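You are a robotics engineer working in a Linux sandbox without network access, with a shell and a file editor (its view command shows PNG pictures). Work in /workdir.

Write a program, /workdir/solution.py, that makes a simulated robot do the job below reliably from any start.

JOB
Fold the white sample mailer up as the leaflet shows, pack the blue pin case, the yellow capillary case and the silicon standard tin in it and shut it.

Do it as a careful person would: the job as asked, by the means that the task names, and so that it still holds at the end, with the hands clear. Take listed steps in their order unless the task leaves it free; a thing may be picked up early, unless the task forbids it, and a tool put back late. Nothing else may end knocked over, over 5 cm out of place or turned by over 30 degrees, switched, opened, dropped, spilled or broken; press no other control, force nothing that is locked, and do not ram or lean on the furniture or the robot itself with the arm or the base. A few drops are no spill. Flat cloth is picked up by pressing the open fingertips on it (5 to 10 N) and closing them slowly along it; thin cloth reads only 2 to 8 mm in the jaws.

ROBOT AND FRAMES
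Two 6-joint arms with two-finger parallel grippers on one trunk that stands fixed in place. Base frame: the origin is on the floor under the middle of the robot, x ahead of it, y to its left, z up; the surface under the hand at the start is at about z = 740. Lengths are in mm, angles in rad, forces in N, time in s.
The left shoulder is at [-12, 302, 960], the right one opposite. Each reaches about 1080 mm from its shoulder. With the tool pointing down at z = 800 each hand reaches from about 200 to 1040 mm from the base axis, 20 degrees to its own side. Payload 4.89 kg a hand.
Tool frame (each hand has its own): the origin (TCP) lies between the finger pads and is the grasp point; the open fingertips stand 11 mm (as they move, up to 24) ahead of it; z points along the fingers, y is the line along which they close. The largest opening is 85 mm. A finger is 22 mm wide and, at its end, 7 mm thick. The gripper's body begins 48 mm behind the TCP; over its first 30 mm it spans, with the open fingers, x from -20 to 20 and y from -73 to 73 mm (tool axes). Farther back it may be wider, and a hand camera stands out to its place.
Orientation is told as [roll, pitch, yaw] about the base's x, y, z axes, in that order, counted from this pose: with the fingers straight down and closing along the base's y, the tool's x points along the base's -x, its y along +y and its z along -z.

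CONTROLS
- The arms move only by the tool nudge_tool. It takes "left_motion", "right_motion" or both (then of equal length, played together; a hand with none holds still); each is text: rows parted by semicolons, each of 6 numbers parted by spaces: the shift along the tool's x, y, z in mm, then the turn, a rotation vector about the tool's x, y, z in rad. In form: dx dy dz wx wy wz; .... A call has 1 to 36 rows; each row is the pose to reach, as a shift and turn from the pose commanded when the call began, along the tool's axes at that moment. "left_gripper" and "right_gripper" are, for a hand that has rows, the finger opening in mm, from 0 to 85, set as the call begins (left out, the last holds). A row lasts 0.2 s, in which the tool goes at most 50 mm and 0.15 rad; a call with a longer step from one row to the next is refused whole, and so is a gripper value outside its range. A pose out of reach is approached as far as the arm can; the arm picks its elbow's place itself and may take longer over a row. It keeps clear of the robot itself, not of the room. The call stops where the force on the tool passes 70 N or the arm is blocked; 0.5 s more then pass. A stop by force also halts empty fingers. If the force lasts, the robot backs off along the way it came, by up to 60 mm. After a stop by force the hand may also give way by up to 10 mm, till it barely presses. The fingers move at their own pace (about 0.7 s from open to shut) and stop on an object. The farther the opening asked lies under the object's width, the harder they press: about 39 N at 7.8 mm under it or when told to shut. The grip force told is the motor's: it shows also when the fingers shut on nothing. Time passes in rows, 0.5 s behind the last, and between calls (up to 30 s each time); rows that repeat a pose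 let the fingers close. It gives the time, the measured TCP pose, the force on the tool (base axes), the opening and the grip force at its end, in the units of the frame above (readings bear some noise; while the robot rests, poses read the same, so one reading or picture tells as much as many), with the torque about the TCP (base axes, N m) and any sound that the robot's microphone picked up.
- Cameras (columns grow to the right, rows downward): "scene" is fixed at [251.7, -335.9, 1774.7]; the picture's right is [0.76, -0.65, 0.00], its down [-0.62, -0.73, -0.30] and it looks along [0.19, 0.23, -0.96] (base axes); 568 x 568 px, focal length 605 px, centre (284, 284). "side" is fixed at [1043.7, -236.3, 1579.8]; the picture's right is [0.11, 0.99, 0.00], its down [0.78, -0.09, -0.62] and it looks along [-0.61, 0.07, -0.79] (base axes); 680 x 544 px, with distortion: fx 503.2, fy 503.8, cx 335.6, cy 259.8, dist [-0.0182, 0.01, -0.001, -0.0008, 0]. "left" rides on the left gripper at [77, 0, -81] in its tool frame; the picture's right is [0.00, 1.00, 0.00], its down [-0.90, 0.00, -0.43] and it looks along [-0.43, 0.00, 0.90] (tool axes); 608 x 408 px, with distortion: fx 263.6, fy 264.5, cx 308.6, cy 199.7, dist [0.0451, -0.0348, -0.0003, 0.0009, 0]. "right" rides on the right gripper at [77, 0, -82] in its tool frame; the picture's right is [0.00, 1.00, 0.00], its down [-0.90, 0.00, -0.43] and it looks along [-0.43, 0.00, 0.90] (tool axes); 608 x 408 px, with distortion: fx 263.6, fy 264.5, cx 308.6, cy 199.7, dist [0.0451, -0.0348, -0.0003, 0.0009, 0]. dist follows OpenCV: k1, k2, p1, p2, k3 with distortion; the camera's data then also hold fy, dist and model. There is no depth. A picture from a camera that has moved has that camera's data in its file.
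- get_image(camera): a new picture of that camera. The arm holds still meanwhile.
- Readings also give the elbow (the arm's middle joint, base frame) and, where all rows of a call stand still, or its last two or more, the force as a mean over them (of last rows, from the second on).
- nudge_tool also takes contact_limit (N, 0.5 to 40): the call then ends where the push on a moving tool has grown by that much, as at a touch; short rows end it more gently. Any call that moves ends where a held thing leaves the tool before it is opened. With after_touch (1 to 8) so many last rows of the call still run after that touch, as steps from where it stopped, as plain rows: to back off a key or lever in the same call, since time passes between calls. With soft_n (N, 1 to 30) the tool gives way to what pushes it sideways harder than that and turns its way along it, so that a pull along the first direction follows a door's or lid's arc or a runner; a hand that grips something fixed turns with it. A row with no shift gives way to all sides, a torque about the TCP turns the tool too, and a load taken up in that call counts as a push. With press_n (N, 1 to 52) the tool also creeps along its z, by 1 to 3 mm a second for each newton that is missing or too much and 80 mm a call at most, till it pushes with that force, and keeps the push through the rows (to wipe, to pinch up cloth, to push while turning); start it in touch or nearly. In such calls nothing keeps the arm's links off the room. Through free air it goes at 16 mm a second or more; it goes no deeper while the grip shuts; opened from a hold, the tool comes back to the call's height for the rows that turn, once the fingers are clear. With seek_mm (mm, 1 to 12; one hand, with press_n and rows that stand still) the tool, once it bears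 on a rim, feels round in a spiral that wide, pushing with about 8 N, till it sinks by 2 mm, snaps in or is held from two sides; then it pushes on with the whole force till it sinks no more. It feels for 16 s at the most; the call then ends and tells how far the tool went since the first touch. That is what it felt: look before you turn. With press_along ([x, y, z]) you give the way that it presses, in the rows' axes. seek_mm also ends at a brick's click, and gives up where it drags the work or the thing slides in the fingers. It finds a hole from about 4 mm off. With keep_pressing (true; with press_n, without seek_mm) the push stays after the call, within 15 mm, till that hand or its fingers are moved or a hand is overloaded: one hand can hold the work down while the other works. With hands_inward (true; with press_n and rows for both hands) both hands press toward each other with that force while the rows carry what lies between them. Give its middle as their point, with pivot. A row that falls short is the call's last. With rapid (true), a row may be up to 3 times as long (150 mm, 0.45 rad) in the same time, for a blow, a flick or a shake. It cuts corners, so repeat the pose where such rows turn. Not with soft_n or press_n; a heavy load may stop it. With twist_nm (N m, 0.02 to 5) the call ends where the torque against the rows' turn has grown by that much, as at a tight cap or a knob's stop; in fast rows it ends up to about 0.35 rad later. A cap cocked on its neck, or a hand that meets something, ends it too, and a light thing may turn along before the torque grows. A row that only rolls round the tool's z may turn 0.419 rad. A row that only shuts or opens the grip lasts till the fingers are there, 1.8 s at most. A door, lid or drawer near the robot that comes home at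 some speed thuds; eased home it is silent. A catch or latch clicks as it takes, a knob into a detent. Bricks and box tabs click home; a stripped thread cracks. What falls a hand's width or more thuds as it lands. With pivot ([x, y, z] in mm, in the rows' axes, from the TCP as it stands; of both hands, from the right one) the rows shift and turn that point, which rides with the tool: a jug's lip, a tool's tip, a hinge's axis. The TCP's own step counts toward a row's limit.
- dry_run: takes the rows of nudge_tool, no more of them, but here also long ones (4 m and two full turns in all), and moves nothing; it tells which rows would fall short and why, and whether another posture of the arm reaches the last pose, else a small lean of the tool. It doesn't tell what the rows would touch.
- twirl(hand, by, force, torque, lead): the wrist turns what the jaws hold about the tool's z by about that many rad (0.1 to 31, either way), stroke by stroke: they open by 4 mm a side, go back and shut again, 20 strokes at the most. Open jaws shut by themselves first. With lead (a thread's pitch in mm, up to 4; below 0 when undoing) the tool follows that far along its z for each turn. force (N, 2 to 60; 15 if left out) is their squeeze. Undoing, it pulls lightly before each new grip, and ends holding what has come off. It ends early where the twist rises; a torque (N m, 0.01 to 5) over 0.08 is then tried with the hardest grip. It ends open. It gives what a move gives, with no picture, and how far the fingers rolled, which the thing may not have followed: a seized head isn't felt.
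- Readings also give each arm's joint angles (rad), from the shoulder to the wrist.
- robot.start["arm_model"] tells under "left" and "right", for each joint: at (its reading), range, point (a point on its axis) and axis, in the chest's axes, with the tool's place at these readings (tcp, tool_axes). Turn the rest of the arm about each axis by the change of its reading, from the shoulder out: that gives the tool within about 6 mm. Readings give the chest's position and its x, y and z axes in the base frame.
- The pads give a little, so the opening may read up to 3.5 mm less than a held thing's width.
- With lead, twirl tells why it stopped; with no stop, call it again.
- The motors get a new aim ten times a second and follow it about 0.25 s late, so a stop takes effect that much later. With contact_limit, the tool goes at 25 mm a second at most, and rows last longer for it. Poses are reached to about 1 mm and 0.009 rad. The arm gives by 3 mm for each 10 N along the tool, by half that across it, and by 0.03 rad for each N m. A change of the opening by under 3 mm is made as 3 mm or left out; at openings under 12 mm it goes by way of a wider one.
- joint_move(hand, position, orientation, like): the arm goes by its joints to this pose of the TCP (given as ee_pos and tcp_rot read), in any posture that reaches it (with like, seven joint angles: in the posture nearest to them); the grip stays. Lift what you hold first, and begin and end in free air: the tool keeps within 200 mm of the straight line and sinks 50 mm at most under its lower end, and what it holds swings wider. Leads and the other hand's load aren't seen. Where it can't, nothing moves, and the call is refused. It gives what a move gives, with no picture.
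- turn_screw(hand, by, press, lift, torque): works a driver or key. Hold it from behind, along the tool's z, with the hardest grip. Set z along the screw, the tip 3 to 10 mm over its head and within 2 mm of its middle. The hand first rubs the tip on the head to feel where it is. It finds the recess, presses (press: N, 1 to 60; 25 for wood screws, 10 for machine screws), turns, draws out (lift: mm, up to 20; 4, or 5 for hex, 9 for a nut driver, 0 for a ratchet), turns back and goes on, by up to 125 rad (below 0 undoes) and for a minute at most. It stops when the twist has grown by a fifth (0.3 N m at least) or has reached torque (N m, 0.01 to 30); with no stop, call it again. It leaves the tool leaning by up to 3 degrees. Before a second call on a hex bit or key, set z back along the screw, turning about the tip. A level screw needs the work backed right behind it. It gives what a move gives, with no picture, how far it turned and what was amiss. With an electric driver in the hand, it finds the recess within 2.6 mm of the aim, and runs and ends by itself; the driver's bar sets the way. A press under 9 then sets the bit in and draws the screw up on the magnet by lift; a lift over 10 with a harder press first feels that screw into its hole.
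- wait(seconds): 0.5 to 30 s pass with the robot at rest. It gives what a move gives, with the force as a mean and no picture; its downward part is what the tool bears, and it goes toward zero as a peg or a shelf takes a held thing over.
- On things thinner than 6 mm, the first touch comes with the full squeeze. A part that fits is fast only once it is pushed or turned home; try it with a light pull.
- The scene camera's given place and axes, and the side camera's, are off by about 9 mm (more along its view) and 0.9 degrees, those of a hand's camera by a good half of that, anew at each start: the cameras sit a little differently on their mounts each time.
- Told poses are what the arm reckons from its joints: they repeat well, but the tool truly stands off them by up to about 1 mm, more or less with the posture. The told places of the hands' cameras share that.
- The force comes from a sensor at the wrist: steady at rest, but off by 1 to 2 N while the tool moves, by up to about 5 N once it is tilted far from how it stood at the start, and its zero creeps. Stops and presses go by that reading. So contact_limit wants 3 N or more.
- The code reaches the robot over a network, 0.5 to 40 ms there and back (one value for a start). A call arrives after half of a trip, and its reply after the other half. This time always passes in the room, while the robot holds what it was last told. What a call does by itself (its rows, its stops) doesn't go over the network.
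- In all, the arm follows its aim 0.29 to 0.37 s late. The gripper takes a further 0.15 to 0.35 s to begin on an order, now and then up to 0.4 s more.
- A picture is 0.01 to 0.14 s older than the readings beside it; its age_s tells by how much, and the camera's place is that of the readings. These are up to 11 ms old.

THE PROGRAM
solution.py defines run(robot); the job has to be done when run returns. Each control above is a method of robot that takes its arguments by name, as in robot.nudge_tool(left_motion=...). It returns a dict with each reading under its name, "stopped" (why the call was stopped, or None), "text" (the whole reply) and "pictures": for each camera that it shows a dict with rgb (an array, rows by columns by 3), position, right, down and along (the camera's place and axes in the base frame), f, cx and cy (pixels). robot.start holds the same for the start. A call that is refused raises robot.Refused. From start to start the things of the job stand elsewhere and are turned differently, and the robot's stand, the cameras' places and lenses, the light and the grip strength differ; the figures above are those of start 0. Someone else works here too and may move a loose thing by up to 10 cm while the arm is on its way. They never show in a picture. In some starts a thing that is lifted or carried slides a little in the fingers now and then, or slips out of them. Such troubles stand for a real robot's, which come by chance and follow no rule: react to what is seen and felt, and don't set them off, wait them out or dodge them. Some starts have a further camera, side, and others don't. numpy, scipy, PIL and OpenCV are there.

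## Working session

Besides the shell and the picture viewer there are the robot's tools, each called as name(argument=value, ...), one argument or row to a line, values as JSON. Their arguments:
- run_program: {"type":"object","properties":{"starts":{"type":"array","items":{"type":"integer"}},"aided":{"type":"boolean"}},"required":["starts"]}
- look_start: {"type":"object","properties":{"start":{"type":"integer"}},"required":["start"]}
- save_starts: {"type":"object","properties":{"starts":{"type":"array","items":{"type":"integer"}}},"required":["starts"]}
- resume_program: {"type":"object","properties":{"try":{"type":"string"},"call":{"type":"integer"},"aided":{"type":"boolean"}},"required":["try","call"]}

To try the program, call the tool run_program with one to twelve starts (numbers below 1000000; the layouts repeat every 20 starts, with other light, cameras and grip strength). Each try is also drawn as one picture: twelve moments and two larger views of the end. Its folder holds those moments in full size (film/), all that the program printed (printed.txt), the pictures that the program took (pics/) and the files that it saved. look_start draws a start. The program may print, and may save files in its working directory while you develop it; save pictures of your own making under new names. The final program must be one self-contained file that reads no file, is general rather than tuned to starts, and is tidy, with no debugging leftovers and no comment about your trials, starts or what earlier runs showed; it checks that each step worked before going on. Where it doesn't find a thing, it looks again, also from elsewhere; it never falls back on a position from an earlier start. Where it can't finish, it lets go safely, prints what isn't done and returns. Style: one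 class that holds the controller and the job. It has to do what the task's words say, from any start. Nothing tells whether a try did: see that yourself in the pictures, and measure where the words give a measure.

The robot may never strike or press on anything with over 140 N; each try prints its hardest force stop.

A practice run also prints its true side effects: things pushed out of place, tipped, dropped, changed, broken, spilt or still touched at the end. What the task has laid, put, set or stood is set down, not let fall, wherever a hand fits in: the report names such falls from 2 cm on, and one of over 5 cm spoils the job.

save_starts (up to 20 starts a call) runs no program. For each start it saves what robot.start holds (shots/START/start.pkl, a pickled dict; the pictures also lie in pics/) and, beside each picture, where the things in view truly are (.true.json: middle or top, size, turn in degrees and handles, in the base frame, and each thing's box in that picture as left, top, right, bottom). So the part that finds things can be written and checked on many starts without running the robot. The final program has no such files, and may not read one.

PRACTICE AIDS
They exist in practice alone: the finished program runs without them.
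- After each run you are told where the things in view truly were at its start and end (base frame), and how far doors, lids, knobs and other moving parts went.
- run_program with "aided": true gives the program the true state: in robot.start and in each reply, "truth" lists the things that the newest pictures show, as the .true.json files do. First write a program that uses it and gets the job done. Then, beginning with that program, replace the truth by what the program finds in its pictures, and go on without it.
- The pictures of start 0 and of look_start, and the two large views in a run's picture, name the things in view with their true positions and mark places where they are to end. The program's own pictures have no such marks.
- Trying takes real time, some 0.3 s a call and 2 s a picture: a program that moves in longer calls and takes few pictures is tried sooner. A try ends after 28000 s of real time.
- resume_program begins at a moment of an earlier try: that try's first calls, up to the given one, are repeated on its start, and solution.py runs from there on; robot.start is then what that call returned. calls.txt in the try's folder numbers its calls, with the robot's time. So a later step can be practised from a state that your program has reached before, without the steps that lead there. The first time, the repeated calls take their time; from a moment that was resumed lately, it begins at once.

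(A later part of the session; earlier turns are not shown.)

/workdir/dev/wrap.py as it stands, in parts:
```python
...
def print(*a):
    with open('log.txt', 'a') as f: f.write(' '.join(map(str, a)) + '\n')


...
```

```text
truly, at the start (base frame, mm): white sample mailer middle [476.0, -45.0, 741.0], turned -74.0 degrees; blue pin case middle [587.0, -496.0, 756.0], turned -137.0 degrees; white sample mailer inside top [480.0, -44.0, 743.0], turned -74.0 degrees; yellow capillary case middle [532.0, -437.0, 756.0], turned -137.0 degrees; silicon standard tin middle [564.0, 225.0, 756.0], turned 144.0 degrees; white sample mailer left back ear middle [527.0, 81.0, 741.0], turned to 0.0 degrees (shut 90.0, open 0.0); white sample mailer left lid wing middle [610.0, 99.0, 741.0], turned to 0.0 degrees (shut 90.0, open 0.0); white sample mailer back wall middle [558.0, -22.0, 741.0], turned to -0.0 degrees (shut 90.0, open 0.0); dispatch board middle [556.0, -463.0, 744.0], turned -137.0 degrees; white sample mailer lid middle [639.0, 1.0, 741.0], turned to -0.0 degrees (shut 90.0, open 0.0); white sample mailer left outer wall middle [442.0, 73.0, 741.0], turned to -0.0 degrees (shut 90.0, open 0.0); white sample mailer left wall top middle [432.0, 109.0, 741.0], turned to -0.0 degrees (shut 90.0, open 0.0); lint-free cloth middle [716.0, -698.0, 851.0], its own corners [[811.0, -762.0, 851.0], [781.0, -608.0, 852.0], [626.0, -636.0, 853.0], [657.0, -790.0, 851.0]], 100% lying open; white sample mailer left inner wall middle [422.0, 144.0, 741.0], turned to -0.0 degrees (shut 90.0, open 0.0); standards board middle [570.0, 233.0, 744.0], turned 144.0 degrees; white sample mailer tuck flap middle [716.0, 23.0, 741.0], turned to -0.0 degrees (shut 90.0, open 0.0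)
truly, at the end (base frame, mm): white sample mailer middle [431.0, -3.0, 741.0], turned -88.0 degrees; blue pin case middle [434.0, -2.0, 751.0], turned -178.0 degrees; white sample mailer inside top [435.0, -3.0, 743.0], turned -88.0 degrees; yellow capillary case middle [408.0, -2.0, 767.0], turned 92.0 degrees; silicon standard tin middle [454.0, -1.0, 767.0], turned 145.0 degrees; white sample mailer right wall top middle [435.0, -89.0, 809.0], turned to 93.5 degrees (shut 90.0, open 0.0); white sample mailer left wall top middle [428.0, 82.0, 809.0], turned to 92.9 degrees (shut 90.0, open 0.0); white sample mailer left lid wing middle [429.0, 72.0, 785.0], turned to 93.7 degrees (shut 90.0, open 0.0); white sample mailer right lid wing middle [435.0, -78.0, 785.0], turned to 96.2 degrees (shut 90.0, open 0.0); white sample mailer right outer wall middle [435.0, -92.0, 776.0], turned to 89.6 degrees (shut 90.0, open 0.0); white sample mailer left outer wall middle [428.0, 85.0, 776.0], turned to 89.6 degrees (shut 90.0, open 0.0); white sample mailer right front ear middle [405.0, -90.0, 774.0], turned to 89.5 degrees (shut 90.0, open 0.0); white sample mailer left front ear middle [399.0, 80.0, 774.0], turned to 89.4 degrees (shut 90.0, open 0.0); white sample mailer right inner wall middle [434.0, -85.0, 776.0], turned to 85.9 degrees (shut 90.0, open 0.0); white sample mailer left inner wall middle [428.0, 78.0, 776.0], turned to 86.5 degrees (shut 90.0, open 0.0); white sample mailer left back ear middle [456.0, 83.0, 774.0], turned to 89.5 degrees (shut 90.0, open 0.0)
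truly, parts that move: white sample mailer left back ear turns from 90 (shut) to 0 (open) degrees: 0 at the start, -12.5 to 150.7 on the way, 89.5 at the end; white sample mailer left lid wing turns from 90 (shut) to 0 (open) degrees: 0 at the start, 0 to 167.8 on the way, 93.7 at the end; white sample mailer back wall turns from 90 (shut) to 0 (open) degrees: -0 at the start, -0 to 142.2 on the way, 91 at the end; white sample mailer lid turns from 90 (shut) to 0 (open) degrees: -0 at the start, -48.7 to 88.9 on the way, 88.9 at the end; white sample mailer left outer wall turns from 90 (shut) to 0 (open) degrees: -0 at the start, -0 to 90.4 on the way, 89.6 at the end; white sample mailer left wall top turns from 90 (shut) to 0 (open) degrees: -0 at the start, -0.4 to 100.4 on the way, 92.9 at the end; white sample mailer left inner wall turns from 90 (shut) to 0 (open) degrees: -0 at the start, -0 to 109.5 on the way, 86.5 at the end; white sample mailer tuck flap turns from 90 (shut) to 0 (open) degrees: -0 at the start, -4.3 to 109.3 on the way, 90.7 at the end
Trying again: something was in the way to the blue pin case.
The mailer is folded, packed and shut.

start 452: the program ran to its end; ended at 941 s after 378 calls; force stops 0; side effects: none; picture: runs/072_start452/film.png
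truly, at the start (base frame, mm): white sample mailer middle [466.0, 17.0, 741.0], turned -89.0 degrees; blue pin case middle [616.0, -293.0, 756.0], turned -92.0 degrees; white sample mailer inside top [470.0, 17.0, 743.0], turned -89.0 degrees; yellow capillary case middle [536.0, -290.0, 756.0], turned -92.0 degrees; silicon standard tin middle [590.0, 328.0, 756.0], turned 141.0 degrees; standards board middle [596.0, 336.0, 744.0], turned 141.0 degrees; white sample mailer left inner wall middle [464.0, 213.0, 741.0], turned to -0.0 degrees (shut 90.0, open 0.0); white sample mailer left lid wing middle [634.0, 121.0, 741.0], turned to 0.0 degrees (shut 90.0, open 0.0); white sample mailer left back ear middle [549.0, 126.0, 741.0], turned to 0.0 degrees (shut 90.0, open 0.0); white sample mailer left wall top middle [465.0, 177.0, 741.0], turned to -0.0 degrees (shut 90.0, open 0.0); lint-free cloth middle [717.0, -548.0, 851.0], its own corners [[812.0, -612.0, 851.0], [781.0, -458.0, 852.0], [626.0, -486.0, 853.0], [657.0, -640.0, 851.0]], 100% lying open; white sample mailer left outer wall middle [465.0, 140.0, 741.0], turned to -0.0 degrees (shut 90.0, open 0.0); dispatch board middle [571.0, -291.0, 744.0], turned -92.0 degrees; white sample mailer lid middle [636.0, 19.0, 741.0], turned to -0.0 degrees (shut 90.0, open 0.0); laundry basket middle [855.0, 380.0, 785.0], turned -180.0 degrees; white sample mailer back wall middle [552.0, 18.0, 741.0], turned to -0.0 degrees (shut 90.0, open 0.0)
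truly, at the end (base frame, mm): white sample mailer middle [434.0, 21.0, 741.0], turned -86.0 degrees; blue pin case middle [438.0, 23.0, 751.0], turned 4.0 degrees; white sample mailer inside top [438.0, 22.0, 743.0], turned -86.0 degrees; yellow capillary case middle [412.0, 21.0, 767.0], turned -87.0 degrees; silicon standard tin middle [458.0, 23.0, 767.0], turned 145.0 degrees; white sample mailer left wall top middle [429.0, 106.0, 809.0], turned to 93.0 degrees (shut 90.0, open 0.0); white sample mailer right wall top middle [440.0, -64.0, 809.0], turned to 92.0 degrees (shut 90.0, open 0.0); white sample mailer left outer wall middle [428.0, 110.0, 776.0], turned to 89.6 degrees (shut 90.0, open 0.0); white sample mailer left lid wing middle [431.0, 96.0, 783.0], turned to 95.2 degrees (shut 90.0, open 0.0); white sample mailer right front ear middle [411.0, -65.0, 774.0], turned to 89.5 degrees (shut 90.0, open 0.0); white sample mailer right outer wall middle [440.0, -67.0, 776.0], turned to 89.6 degrees (shut 90.0, open 0.0); white sample mailer right lid wing middle [441.0, -52.0, 783.0], turned to 97.0 degrees (shut 90.0, open 0.0); white sample mailer left front ear middle [399.0, 104.0, 774.0], turned to 89.4 degrees (shut 90.0, open 0.0); white sample mailer left inner wall middle [429.0, 103.0, 776.0], turned to 86.4 degrees (shut 90.0, open 0.0); white sample mailer right inner wall middle [439.0, -60.0, 776.0], turned to 87.4 degrees (shut 90.0, open 0.0); white sample mailer left back ear middle [457.0, 108.0, 774.0], turned to 89.5 degrees (shut 90.0, open 0.0)
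truly, parts that move: white sample mailer left inner wall turns from 90 (shut) to 0 (open) degrees: -0 at the start, -0 to 109.5 on the way, 86.4 at the end; white sample mailer left lid wing turns from 90 (shut) to 0 (open) degrees: 0 at the start, 0 to 170.9 on the way, 95.2 at the end; white sample mailer left back ear turns from 90 (shut) to 0 (open) degrees: 0 at the start, -10.3 to 150.4 on the way, 89.5 at the end; white sample mailer left wall top turns from 90 (shut) to 0 (open) degrees: -0 at the start, -0.4 to 100.2 on the way, 93 at the end; white sample mailer left outer wall turns from 90 (shut) to 0 (open) degrees: -0 at the start, -0.1 to 90.4 on the way, 89.6 at the end; white sample mailer lid turns from 90 (shut) to 0 (open) degrees: -0 at the start, -48.9 to 90.9 on the way, 90.9 at the end; white sample mailer back wall turns from 90 (shut) to 0 (open) degrees: -0 at the start, -0 to 141.2 on the way, 91.1 at the end; white sample mailer right inner wall turns from 90 (shut) to 0 (open) degrees: -0 at the start, -0 to 109.6 on the way, 87.4 at the end
The mailer is folded, packed and shut.
```

```bash
cd /workdir; cmp solution.py runs/072_start400/solution.py && echo same; grep -n -i -E "truth|open\(|pickle|debug|start [0-9]|trial[s ]*[0-9]|TODO" solution.py; python3 - <<'E'
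import glob
from PIL import Image,ImageDraw
S=Image.new('RGB',(4*300,3*220))
for k,d in enumerate(sorted(glob.glob('/workdir/runs/072*'))):
    f=sorted(glob.glob(d+'/pics/*right.png'))[-1]; im=Image.open(f).convert('RGB').crop((308,40,608,260)); ImageDraw.Draw(im).text((3,3),d[-3:],fill=(255,255,0)); S.paste(im,(k%4*300,k//4*220))
S.save('/tmp/a.png')
E
ls runs/072_start400/pics/*.png | xargs -n1 basename | awk -F_ '$1>275 && $1<385' | tr '\n' ' '; echo; ls runs/072_start442/pics/*.png | xargs -n1 basename | awk -F_ '$1>275 && $1<345' | tr '\n' ' '
```

```text
same
280_left.png 281_right.png 282_left.png 283_right.png 285_right.png 288_right.png 295_left.png 296_right.png 298_left.png 301_right.png 303_left.png 304_right.png 307_right.png 309_right.png 315_left.png 322_left.png 323_right.png 326_left.png 328_left.png 329_right.png 331_right.png 333_right.png 339_left.png 350_left.png 351_right.png 353_left.png 355_left.png 356_right.png 358_left.png 360_left.png 367_right.png 374_left.png 375_right.png 377_left.png 380_right.png 383_left.png 
279_left.png 280_right.png 281_left.png 282_right.png 284_right.png 290_right.png 292_right.png 301_left.png 302_right.png 304_left.png 307_right.png 309_left.png 310_right.png 312_right.png 314_right.png 321_left.png 328_left.png 329_right.png 331_left.png 333_left.png 334_right.png 337_right.png 339_right.png 
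```

View /tmp/a.png

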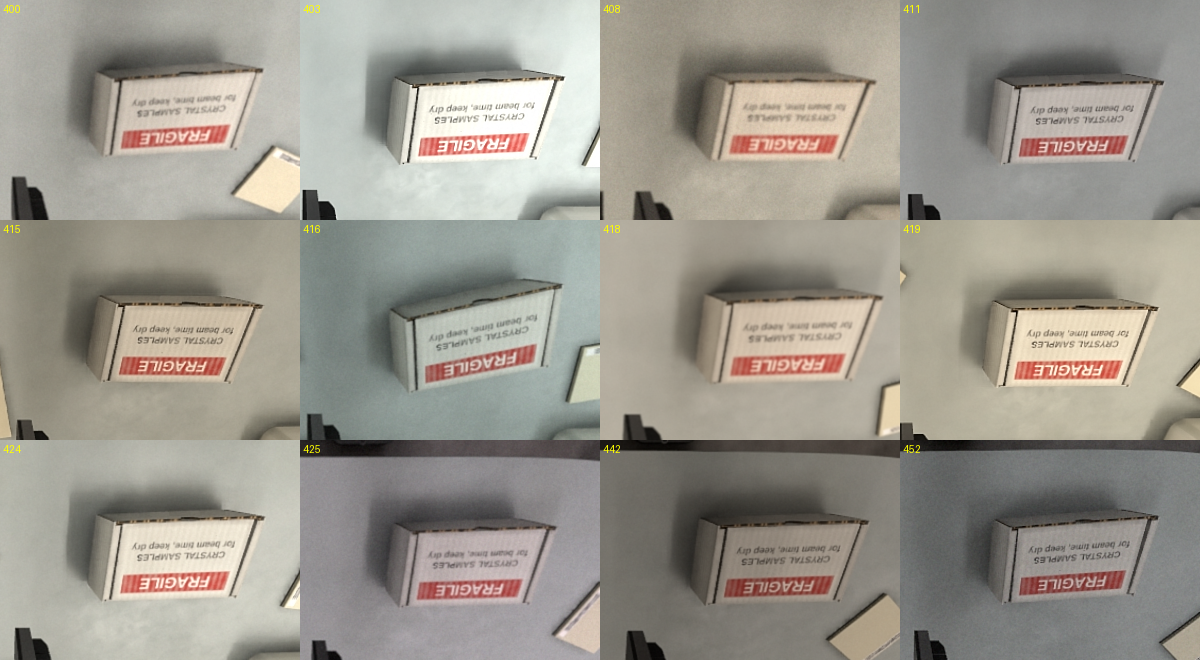

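```bash
cd /workdir && ls && ls dev | head -80 && md5sum solution.py && ls -la dev/src_072* | head -20 && python -c "import ast;ast.parse(open('solution.py').read());print('parses')" && wc -l solution.py && grep -n -i -E "truth|open\(|pickle|imwrite|\.save\(" solution.py
```

```text
dev
pics
runs
shots
solution.py
src
start0
base.py
brief.sh
build.py
core.py
data.py
devrun.py
elbow.py
fake.py
fake2.py
geo.py
itemfalse.py
itemset.pkl
itemset.py
itemshow.py
itemtest.py
lg.sh
mk.sh
mkck.py
opt.py
room.py
sh2.py
sheet.py
smoke.py
src_044
src_052
src_056
src_061
src_064
src_065pre
src_066
src_072
steps.py
t1.py
t2.py
t3.py
t4.py
t5.py
tools.py
vh.py
vision.py
vt.py
wrap.py
a0b22facd48be52d003189ad0d2b6a82  solution.py
total 80
drwxr-xr-x  2 agent agent  4096 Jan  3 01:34 .
drwxr-xr-x 10 agent agent  4096 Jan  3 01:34 ..
-rw-r--r--  1 agent agent 10849 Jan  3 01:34 a_model.py
-rw-r--r--  1 agent agent 15732 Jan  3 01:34 b_vision.py
-rw-r--r--  1 agent agent 41396 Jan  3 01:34 c_job.py
parses
1308 solution.py
```

```bash
cd /workdir && find . -maxdepth 3 -type d -path "*072*" | head -30
```

```text
./dev/src_072
./runs/072_start411
./runs/072_start411/film
./runs/072_start411/pics
./runs/072_start415
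./runs/072_start415/film
./runs/072_start415/pics
./runs/072_start408
./runs/072_start408/film
./runs/072_start408/pics
./runs/072_start416
./runs/072_start416/film
./runs/072_start416/pics
./runs/072_start425
./runs/072_start425/film
./runs/072_start425/pics
./runs/072_start419
./runs/072_start419/film
./runs/072_start419/pics
./runs/072_start442
./runs/072_start442/film
./runs/072_start442/pics
./runs/072_start418
./runs/072_start418/film
./runs/072_start418/pics
./runs/072_start452
./runs/072_start452/film
./runs/072_start452/pics
./runs/072_start424
./runs/072_start424/film
```

```bash
cd /workdir && ls runs/072_start400 && echo ---- && cat runs/072_start400/printed.txt && echo ---- && for d in runs/072_*; do echo "== $d"; cat $d/printed.txt; done; echo; wc -l runs/072_start400/calls.txt; sed -n 1,400p runs/072_start400/calls.txt | cut -c1-160 | head -220
```

```text
calls.txt
film
film.png
pics
printed.txt
solution.py
----
Trying again: stopped in row 7 (right hand): the held thing left the tool; the commanded pose is now the measured one.
The mailer is folded, packed and shut.
----
== runs/072_start400
Trying again: stopped in row 7 (right hand): the held thing left the tool; the commanded pose is now the measured one.
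The mailer is folded, packed and shut.
== runs/072_start403
The mailer is folded, packed and shut.
== runs/072_start408
The mailer is folded, packed and shut.
== runs/072_start411
Trying again: the front wall's edge slipped off the fingertip.
The mailer is folded, packed and shut.
== runs/072_start415
The mailer is folded, packed and shut.
== runs/072_start416
The mailer is folded, packed and shut.
== runs/072_start418
The mailer is folded, packed and shut.
== runs/072_start419
The mailer is folded, packed and shut.
== runs/072_start424
The mailer is folded, packed and shut.
== runs/072_start425
The mailer is folded, packed and shut.
== runs/072_start442
Trying again: something was in the way to the blue pin case.
The mailer is folded, packed and shut.
== runs/072_start452
The mailer is folded, packed and shut.

394 runs/072_start400/calls.txt
1 2.7 s nudge_tool
2 2.7 s get_image
3 2.8 s get_image
4 8.3 s nudge_tool
5 11.5 s nudge_tool
6 11.5 s get_image
7 14.8 s nudge_tool
8 14.8 s get_image
9 18.0 s nudge_tool
10 18.0 s get_image
11 21.5 s nudge_tool
12 21.5 s get_image
13 23.6 s nudge_tool
14 26.9 s nudge_tool
15 26.9 s get_image
16 30.2 s nudge_tool
17 30.2 s get_image
18 33.3 s nudge_tool
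19 33.3 s get_image
20 36.9 s nudge_tool
21 36.9 s get_image
22 38.8 s nudge_tool
23 42.9 s nudge_tool
24 45.3 s nudge_tool
25 45.3 s get_image
26 47.3 s nudge_tool
27 49.4 s nudge_tool
28 53.6 s nudge_tool
29 53.6 s get_image
30 55.4 s nudge_tool
31 57.0 s nudge_tool
32 58.1 s nudge_tool
33 60.0 s nudge_tool
34 61.9 s nudge_tool
35 64.1 s nudge_tool
36 66.6 s nudge_tool
37 68.9 s nudge_tool
38 70.9 s nudge_tool
39 72.4 s nudge_tool
40 76.0 s nudge_tool
41 77.7 s nudge_tool
42 81.3 s nudge_tool
43 81.3 s get_image
44 81.3 s get_image
45 85.1 s nudge_tool
46 87.5 s nudge_tool
47 87.6 s get_image
48 89.6 s nudge_tool
49 91.7 s nudge_tool
50 95.1 s nudge_tool
51 95.1 s get_image
52 96.7 s nudge_tool
53 101.0 s nudge_tool
54 109.5 s wait
55 111.3 s nudge_tool
56 115.0 s nudge_tool
57 116.7 s nudge_tool
58 119.3 s nudge_tool
59 119.3 s get_image
60 119.4 s get_image
61 124.2 s nudge_tool
62 124.2 s get_image
63 126.8 s nudge_tool
64 128.9 s nudge_tool
65 134.0 s nudge_tool
66 136.0 s nudge_tool
67 139.1 s nudge_tool
68 144.6 s wait
69 147.7 s nudge_tool
70 149.3 s nudge_tool
71 153.3 s nudge_tool
72 156.7 s nudge_tool
73 158.3 s nudge_tool
74 162.8 s nudge_tool
75 162.8 s get_image
76 162.9 s get_image
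77 171.5 s nudge_tool
78 174.8 s nudge_tool
79 174.8 s get_image
80 176.8 s nudge_tool
81 179.8 s nudge_tool
82 179.8 s get_image
83 186.3 s nudge_tool
84 194.8 s wait
85 198.2 s nudge_tool
86 200.6 s nudge_tool
87 201.8 s nudge_tool
88 203.1 s nudge_tool
89 207.7 s nudge_tool
90 207.7 s get_image
91 207.7 s get_image
92 225.1 s nudge_tool
93 225.1 s get_image
94 227.5 s nudge_tool
95 229.8 s nudge_tool
96 233.7 s nudge_tool
97 235.5 s nudge_tool
98 237.2 s nudge_tool
99 240.8 s nudge_tool
100 240.8 s get_image
101 240.9 s get_image
102 251.9 s nudge_tool
103 251.9 s get_image
104 254.0 s nudge_tool
105 256.0 s nudge_tool
106 256.0 s get_image
107 260.7 s nudge_tool
108 268.3 s nudge_tool
109 270.8 s wait
110 273.7 s nudge_tool
111 276.3 s nudge_tool
112 276.3 s get_image
113 280.3 s nudge_tool
114 286.2 s nudge_tool
115 288.7 s wait
116 290.6 s nudge_tool
117 292.9 s nudge_tool
118 294.5 s nudge_tool
119 296.8 s nudge_tool
120 296.8 s get_image
121 296.9 s get_image
122 307.9 s nudge_tool
123 307.9 s get_image
124 310.0 s nudge_tool
125 312.1 s nudge_tool
126 312.1 s get_image
127 316.5 s nudge_tool
128 323.2 s nudge_tool
129 325.8 s wait
130 328.6 s nudge_tool
131 332.2 s nudge_tool
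132 332.2 s get_image
133 335.2 s nudge_tool
134 341.2 s nudge_tool
135 343.7 s wait
136 345.6 s nudge_tool
137 347.8 s nudge_tool
138 349.5 s nudge_tool
139 352.4 s nudge_tool
140 352.4 s get_image
141 352.5 s get_image
142 369.4 s nudge_tool
143 372.7 s nudge_tool
144 372.7 s get_image
145 375.6 s nudge_tool
146 377.6 s nudge_tool
147 382.0 s nudge_tool
148 387.5 s wait
149 390.7 s nudge_tool
150 393.2 s nudge_tool
151 394.9 s nudge_tool
152 399.4 s nudge_tool
153 399.4 s get_image
154 399.5 s get_image
155 419.3 s nudge_tool
156 419.3 s get_image
157 421.6 s nudge_tool
158 423.8 s nudge_tool
159 425.7 s nudge_tool
160 427.8 s nudge_tool
161 427.8 s get_image
162 430.4 s nudge_tool
163 434.1 s nudge_tool
164 437.3 s nudge_tool
165 440.4 s nudge_tool
166 441.6 s nudge_tool
167 443.3 s nudge_tool
168 447.4 s nudge_tool
169 449.0 s nudge_tool
170 451.1 s nudge_tool
171 452.5 s nudge_tool
172 454.0 s nudge_tool
173 456.4 s nudge_tool
174 458.7 s nudge_tool
175 461.8 s nudge_tool
176 463.0 s nudge_tool
177 464.5 s nudge_tool
178 466.4 s nudge_tool
179 468.2 s nudge_tool
180 469.9 s nudge_tool
181 472.1 s nudge_tool
182 472.1 s get_image
183 472.2 s get_image
184 493.6 s nudge_tool
185 496.9 s nudge_tool
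186 496.9 s get_image
187 499.7 s nudge_tool
188 501.8 s nudge_tool
189 505.0 s nudge_tool
190 510.5 s wait
191 514.0 s nudge_tool
192 516.0 s nudge_tool
193 517.7 s nudge_tool
194 521.3 s nudge_tool
195 521.3 s get_image
196 521.4 s get_image
197 539.6 s nudge_tool
198 539.6 s get_image
199 541.7 s nudge_tool
200 543.8 s nudge_tool
201 545.4 s nudge_tool
202 545.4 s get_image
203 548.1 s nudge_tool
204 551.7 s nudge_tool
205 555.0 s nudge_tool
206 558.0 s nudge_tool
207 559.3 s nudge_tool
208 561.0 s nudge_tool
209 565.0 s nudge_tool
210 566.7 s nudge_tool
211 568.8 s nudge_tool
212 570.2 s nudge_tool
213 571.8 s nudge_tool
214 574.3 s nudge_tool
215 576.8 s nudge_tool
216 579.8 s nudge_tool
217 581.1 s nudge_tool
218 582.6 s nudge_tool
219 584.4 s nudge_tool
220 586.5 s nudge_tool
```

```bash
cd /workdir && cmp solution.py runs/072_start400/solution.py && echo "solution.py identical to the one tried"; ls runs/072_start400/pics | grep png | tr '\n' ' '; echo; sed -n 221,300p runs/072_start400/calls.txt | tr '\n' ';'
```

```text
solution.py identical to the one tried
000_left.png 000_right.png 000_scene.png 000_side.png 002_left.png 003_right.png 007_left.png 010_left.png 012_left.png 015_left.png 019_right.png 021_right.png 024_right.png 026_right.png 032_left.png 037_right.png 055_left.png 056_right.png 060_left.png 065_right.png 076_left.png 077_right.png 080_right.png 097_left.png 098_right.png 102_left.png 105_right.png 115_left.png 116_right.png 119_right.png 127_left.png 128_right.png 131_left.png 134_right.png 141_right.png 150_left.png 151_right.png 154_right.png 157_left.png 164_left.png 173_left.png 174_right.png 178_right.png 188_left.png 189_right.png 192_left.png 197_right.png 220_left.png 221_right.png 225_left.png 235_left.png 236_right.png 238_right.png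 242_left.png 265_left.png 266_right.png 268_right.png 272_left.png 280_left.png 281_right.png 282_left.png 283_right.png 285_right.png 288_right.png 295_left.png 296_right.png 298_left.png 301_right.png 303_left.png 304_right.png 307_right.png 309_right.png 315_left.png 322_left.png 323_right.png 326_left.png 328_left.png 329_right.png 331_right.png 333_right.png 339_left.png 350_left.png 351_right.png 353_left.png 355_left.png 356_right.png 358_left.png 360_left.png 367_right.png 374_left.png 375_right.png 377_left.png 380_right.png 383_left.png 393_left.png 394_right.png 396_left.png 399_right.png 409_left.png 410_right.png 412_left.png 415_right.png 426_left.png 427_right.png 430_left.png 433_left.png 436_right.png 444_left.png 445_right.png 
221 588.1 s nudge_tool;222 590.4 s nudge_tool;223 590.4 s get_image;224 590.5 s get_image;225 610.4 s nudge_tool;226 610.4 s get_image;227 612.0 s nudge_tool;228 614.1 s nudge_tool;229 614.1 s get_image;230 616.5 s nudge_tool;231 619.6 s nudge_tool;232 621.7 s nudge_tool;233 622.9 s nudge_tool;234 624.1 s nudge_tool;235 625.3 s nudge_tool;236 628.8 s nudge_tool;237 628.8 s get_image;238 628.9 s get_image;239 637.6 s get_image;240 637.6 s get_image;241 640.5 s nudge_tool;242 640.5 s get_image;243 646.5 s nudge_tool;244 646.5 s get_image;245 650.5 s nudge_tool;246 651.6 s nudge_tool;247 653.6 s nudge_tool;248 655.5 s nudge_tool;249 658.3 s nudge_tool;250 660.8 s nudge_tool;251 660.8 s get_image;252 660.9 s get_image;253 671.4 s nudge_tool;254 671.4 s get_image;255 673.9 s nudge_tool;256 676.2 s nudge_tool;257 676.2 s get_image;258 678.7 s nudge_tool;259 678.7 s get_image;260 678.8 s get_image;261 683.4 s nudge_tool;262 683.4 s get_image;263 689.2 s nudge_tool;264 689.2 s get_image;265 693.4 s nudge_tool;266 694.5 s nudge_tool;267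 696.4 s nudge_tool;268 698.6 s nudge_tool;269 702.7 s nudge_tool;270 702.7 s get_image;271 707.3 s nudge_tool;272 709.5 s nudge_tool;273 711.3 s nudge_tool;274 713.2 s nudge_tool;275 714.4 s nudge_tool;276 716.9 s nudge_tool;277 716.9 s get_image;278 717.0 s get_image;279 728.2 s nudge_tool;280 728.2 s get_image;281 730.7 s nudge_tool;282 730.7 s get_image;283 730.8 s get_image;284 733.8 s nudge_tool;285 733.8 s get_image;286 739.9 s nudge_tool;287 739.9 s get_image;288 744.3 s nudge_tool;289 745.6 s nudge_tool;290 747.6 s nudge_tool;291 749.9 s nudge_tool;292 754.1 s nudge_tool;293 754.2 s get_image;294 758.8 s nudge_tool;295 761.1 s nudge_tool;296 763.0 s nudge_tool;297 764.8 s nudge_tool;298 768.9 s nudge_tool;299 770.7 s nudge_tool;300 772.2 s nudge_tool;
```

View /workdir/runs/072_start400/film.png

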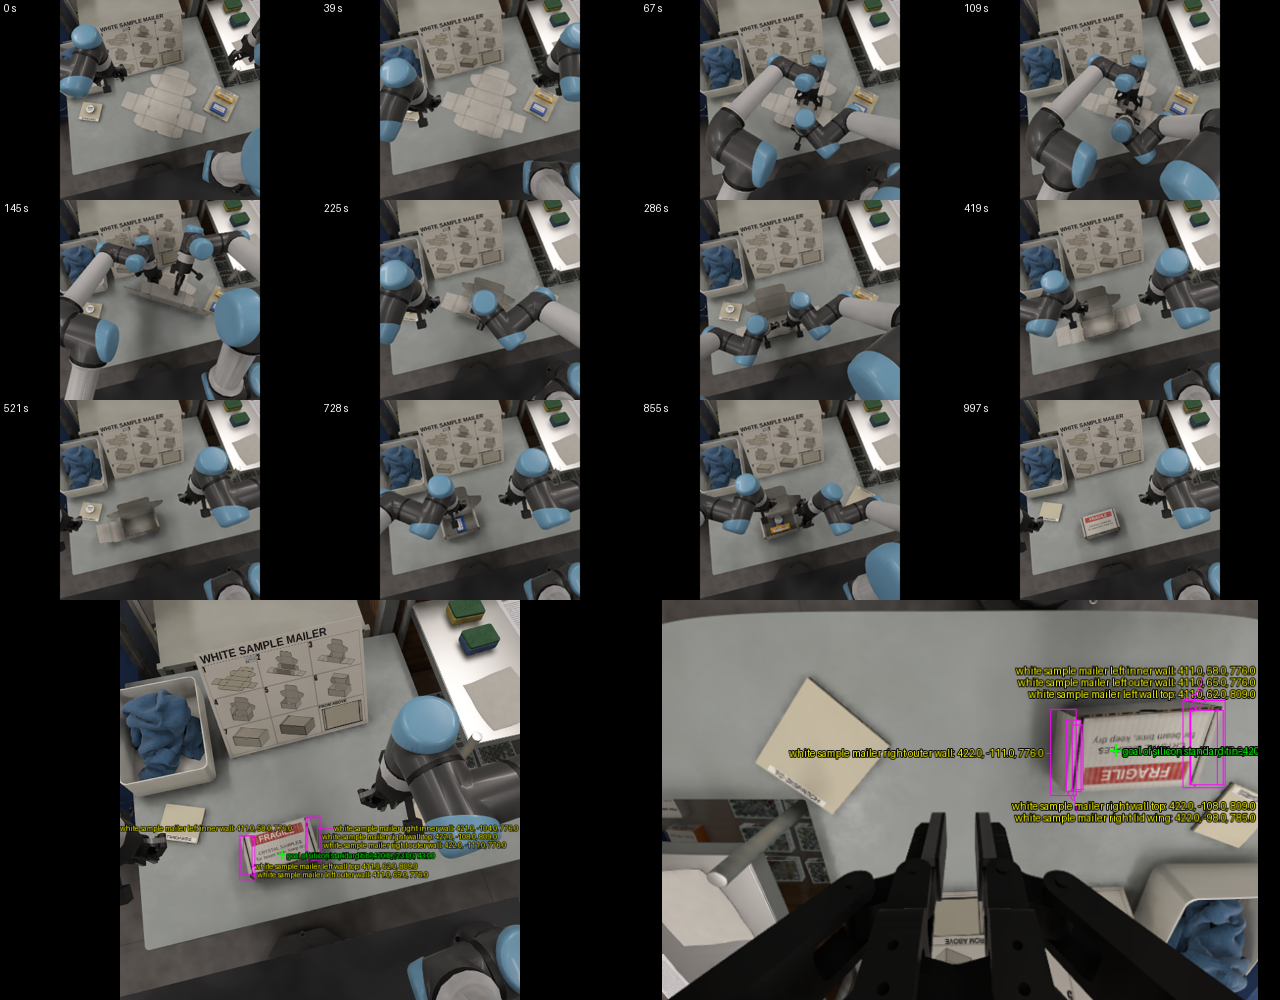

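```bash
cd /workdir && python - <<'E'
from PIL import Image, ImageDraw
n=['283_right','285_right','288_right','296_right','301_right','304_right','307_right','309_right','323_right']
W,H=456,306
s=Image.new('RGB',(W*3,H*3))
for i,k in enumerate(n):
    im=Image.open(f'runs/072_start400/pics/{k}.png').convert('RGB').resize((W,H))
    ImageDraw.Draw(im).text((4,4),k,fill=(255,255,0))
    s.paste(im,(W*(i%3),H*(i//3)))
s.save('/tmp/slip400.png')
E
grep -n -E "def (pack|pick|put|take|grasp|carry|lift|place|fetch)" solution.py
```

```text
323:    def place(state):
336:    def place(state):
687:    def put_back(self):
1043:    def take(self, side, item, found, grip):
1047:        def grasp():
1085:    def pack(self, item, berth, heading):
1277:    def pack_items(self):
```

View /tmp/slip400.png

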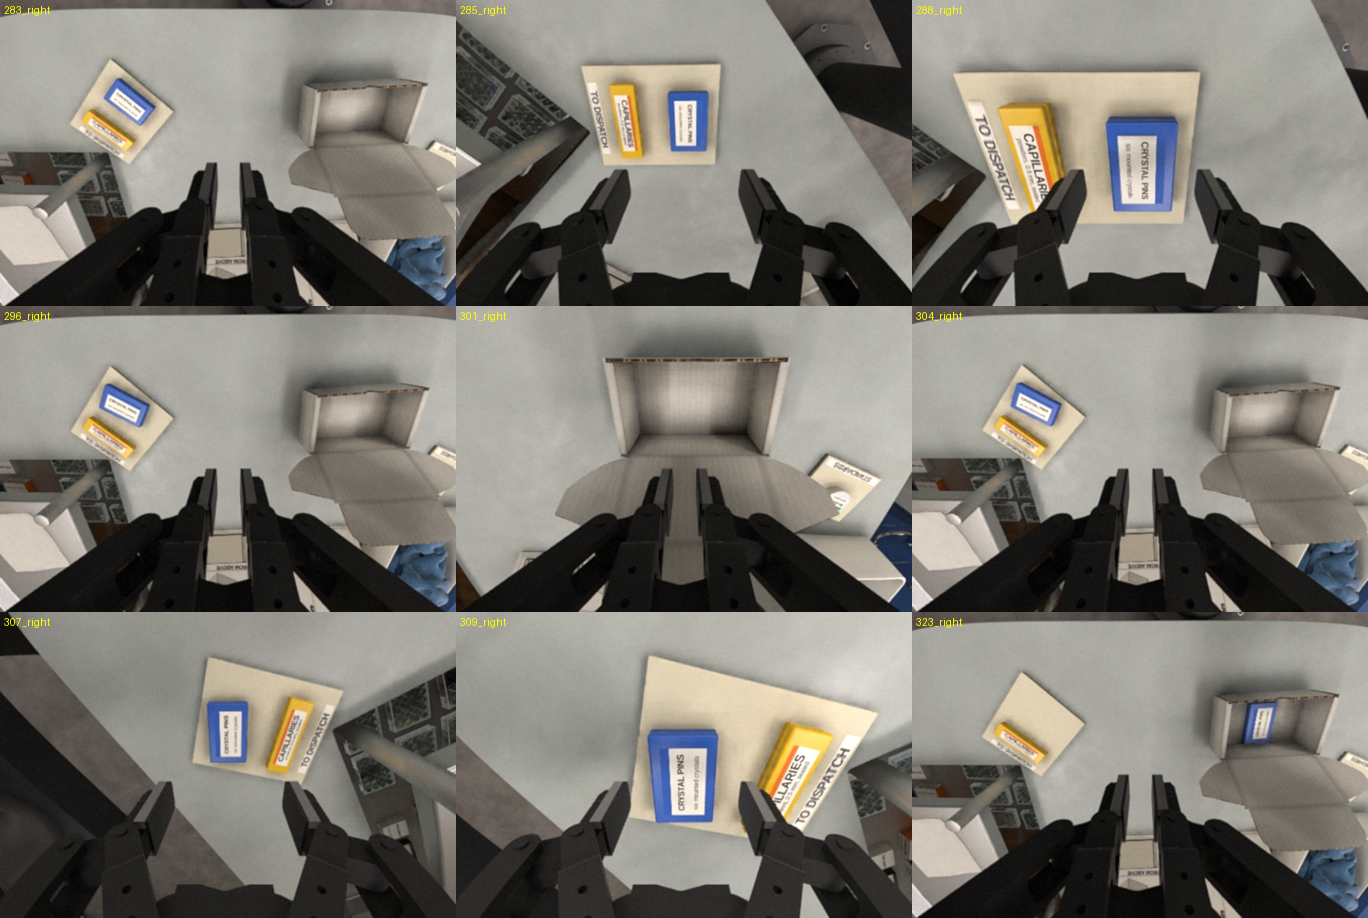

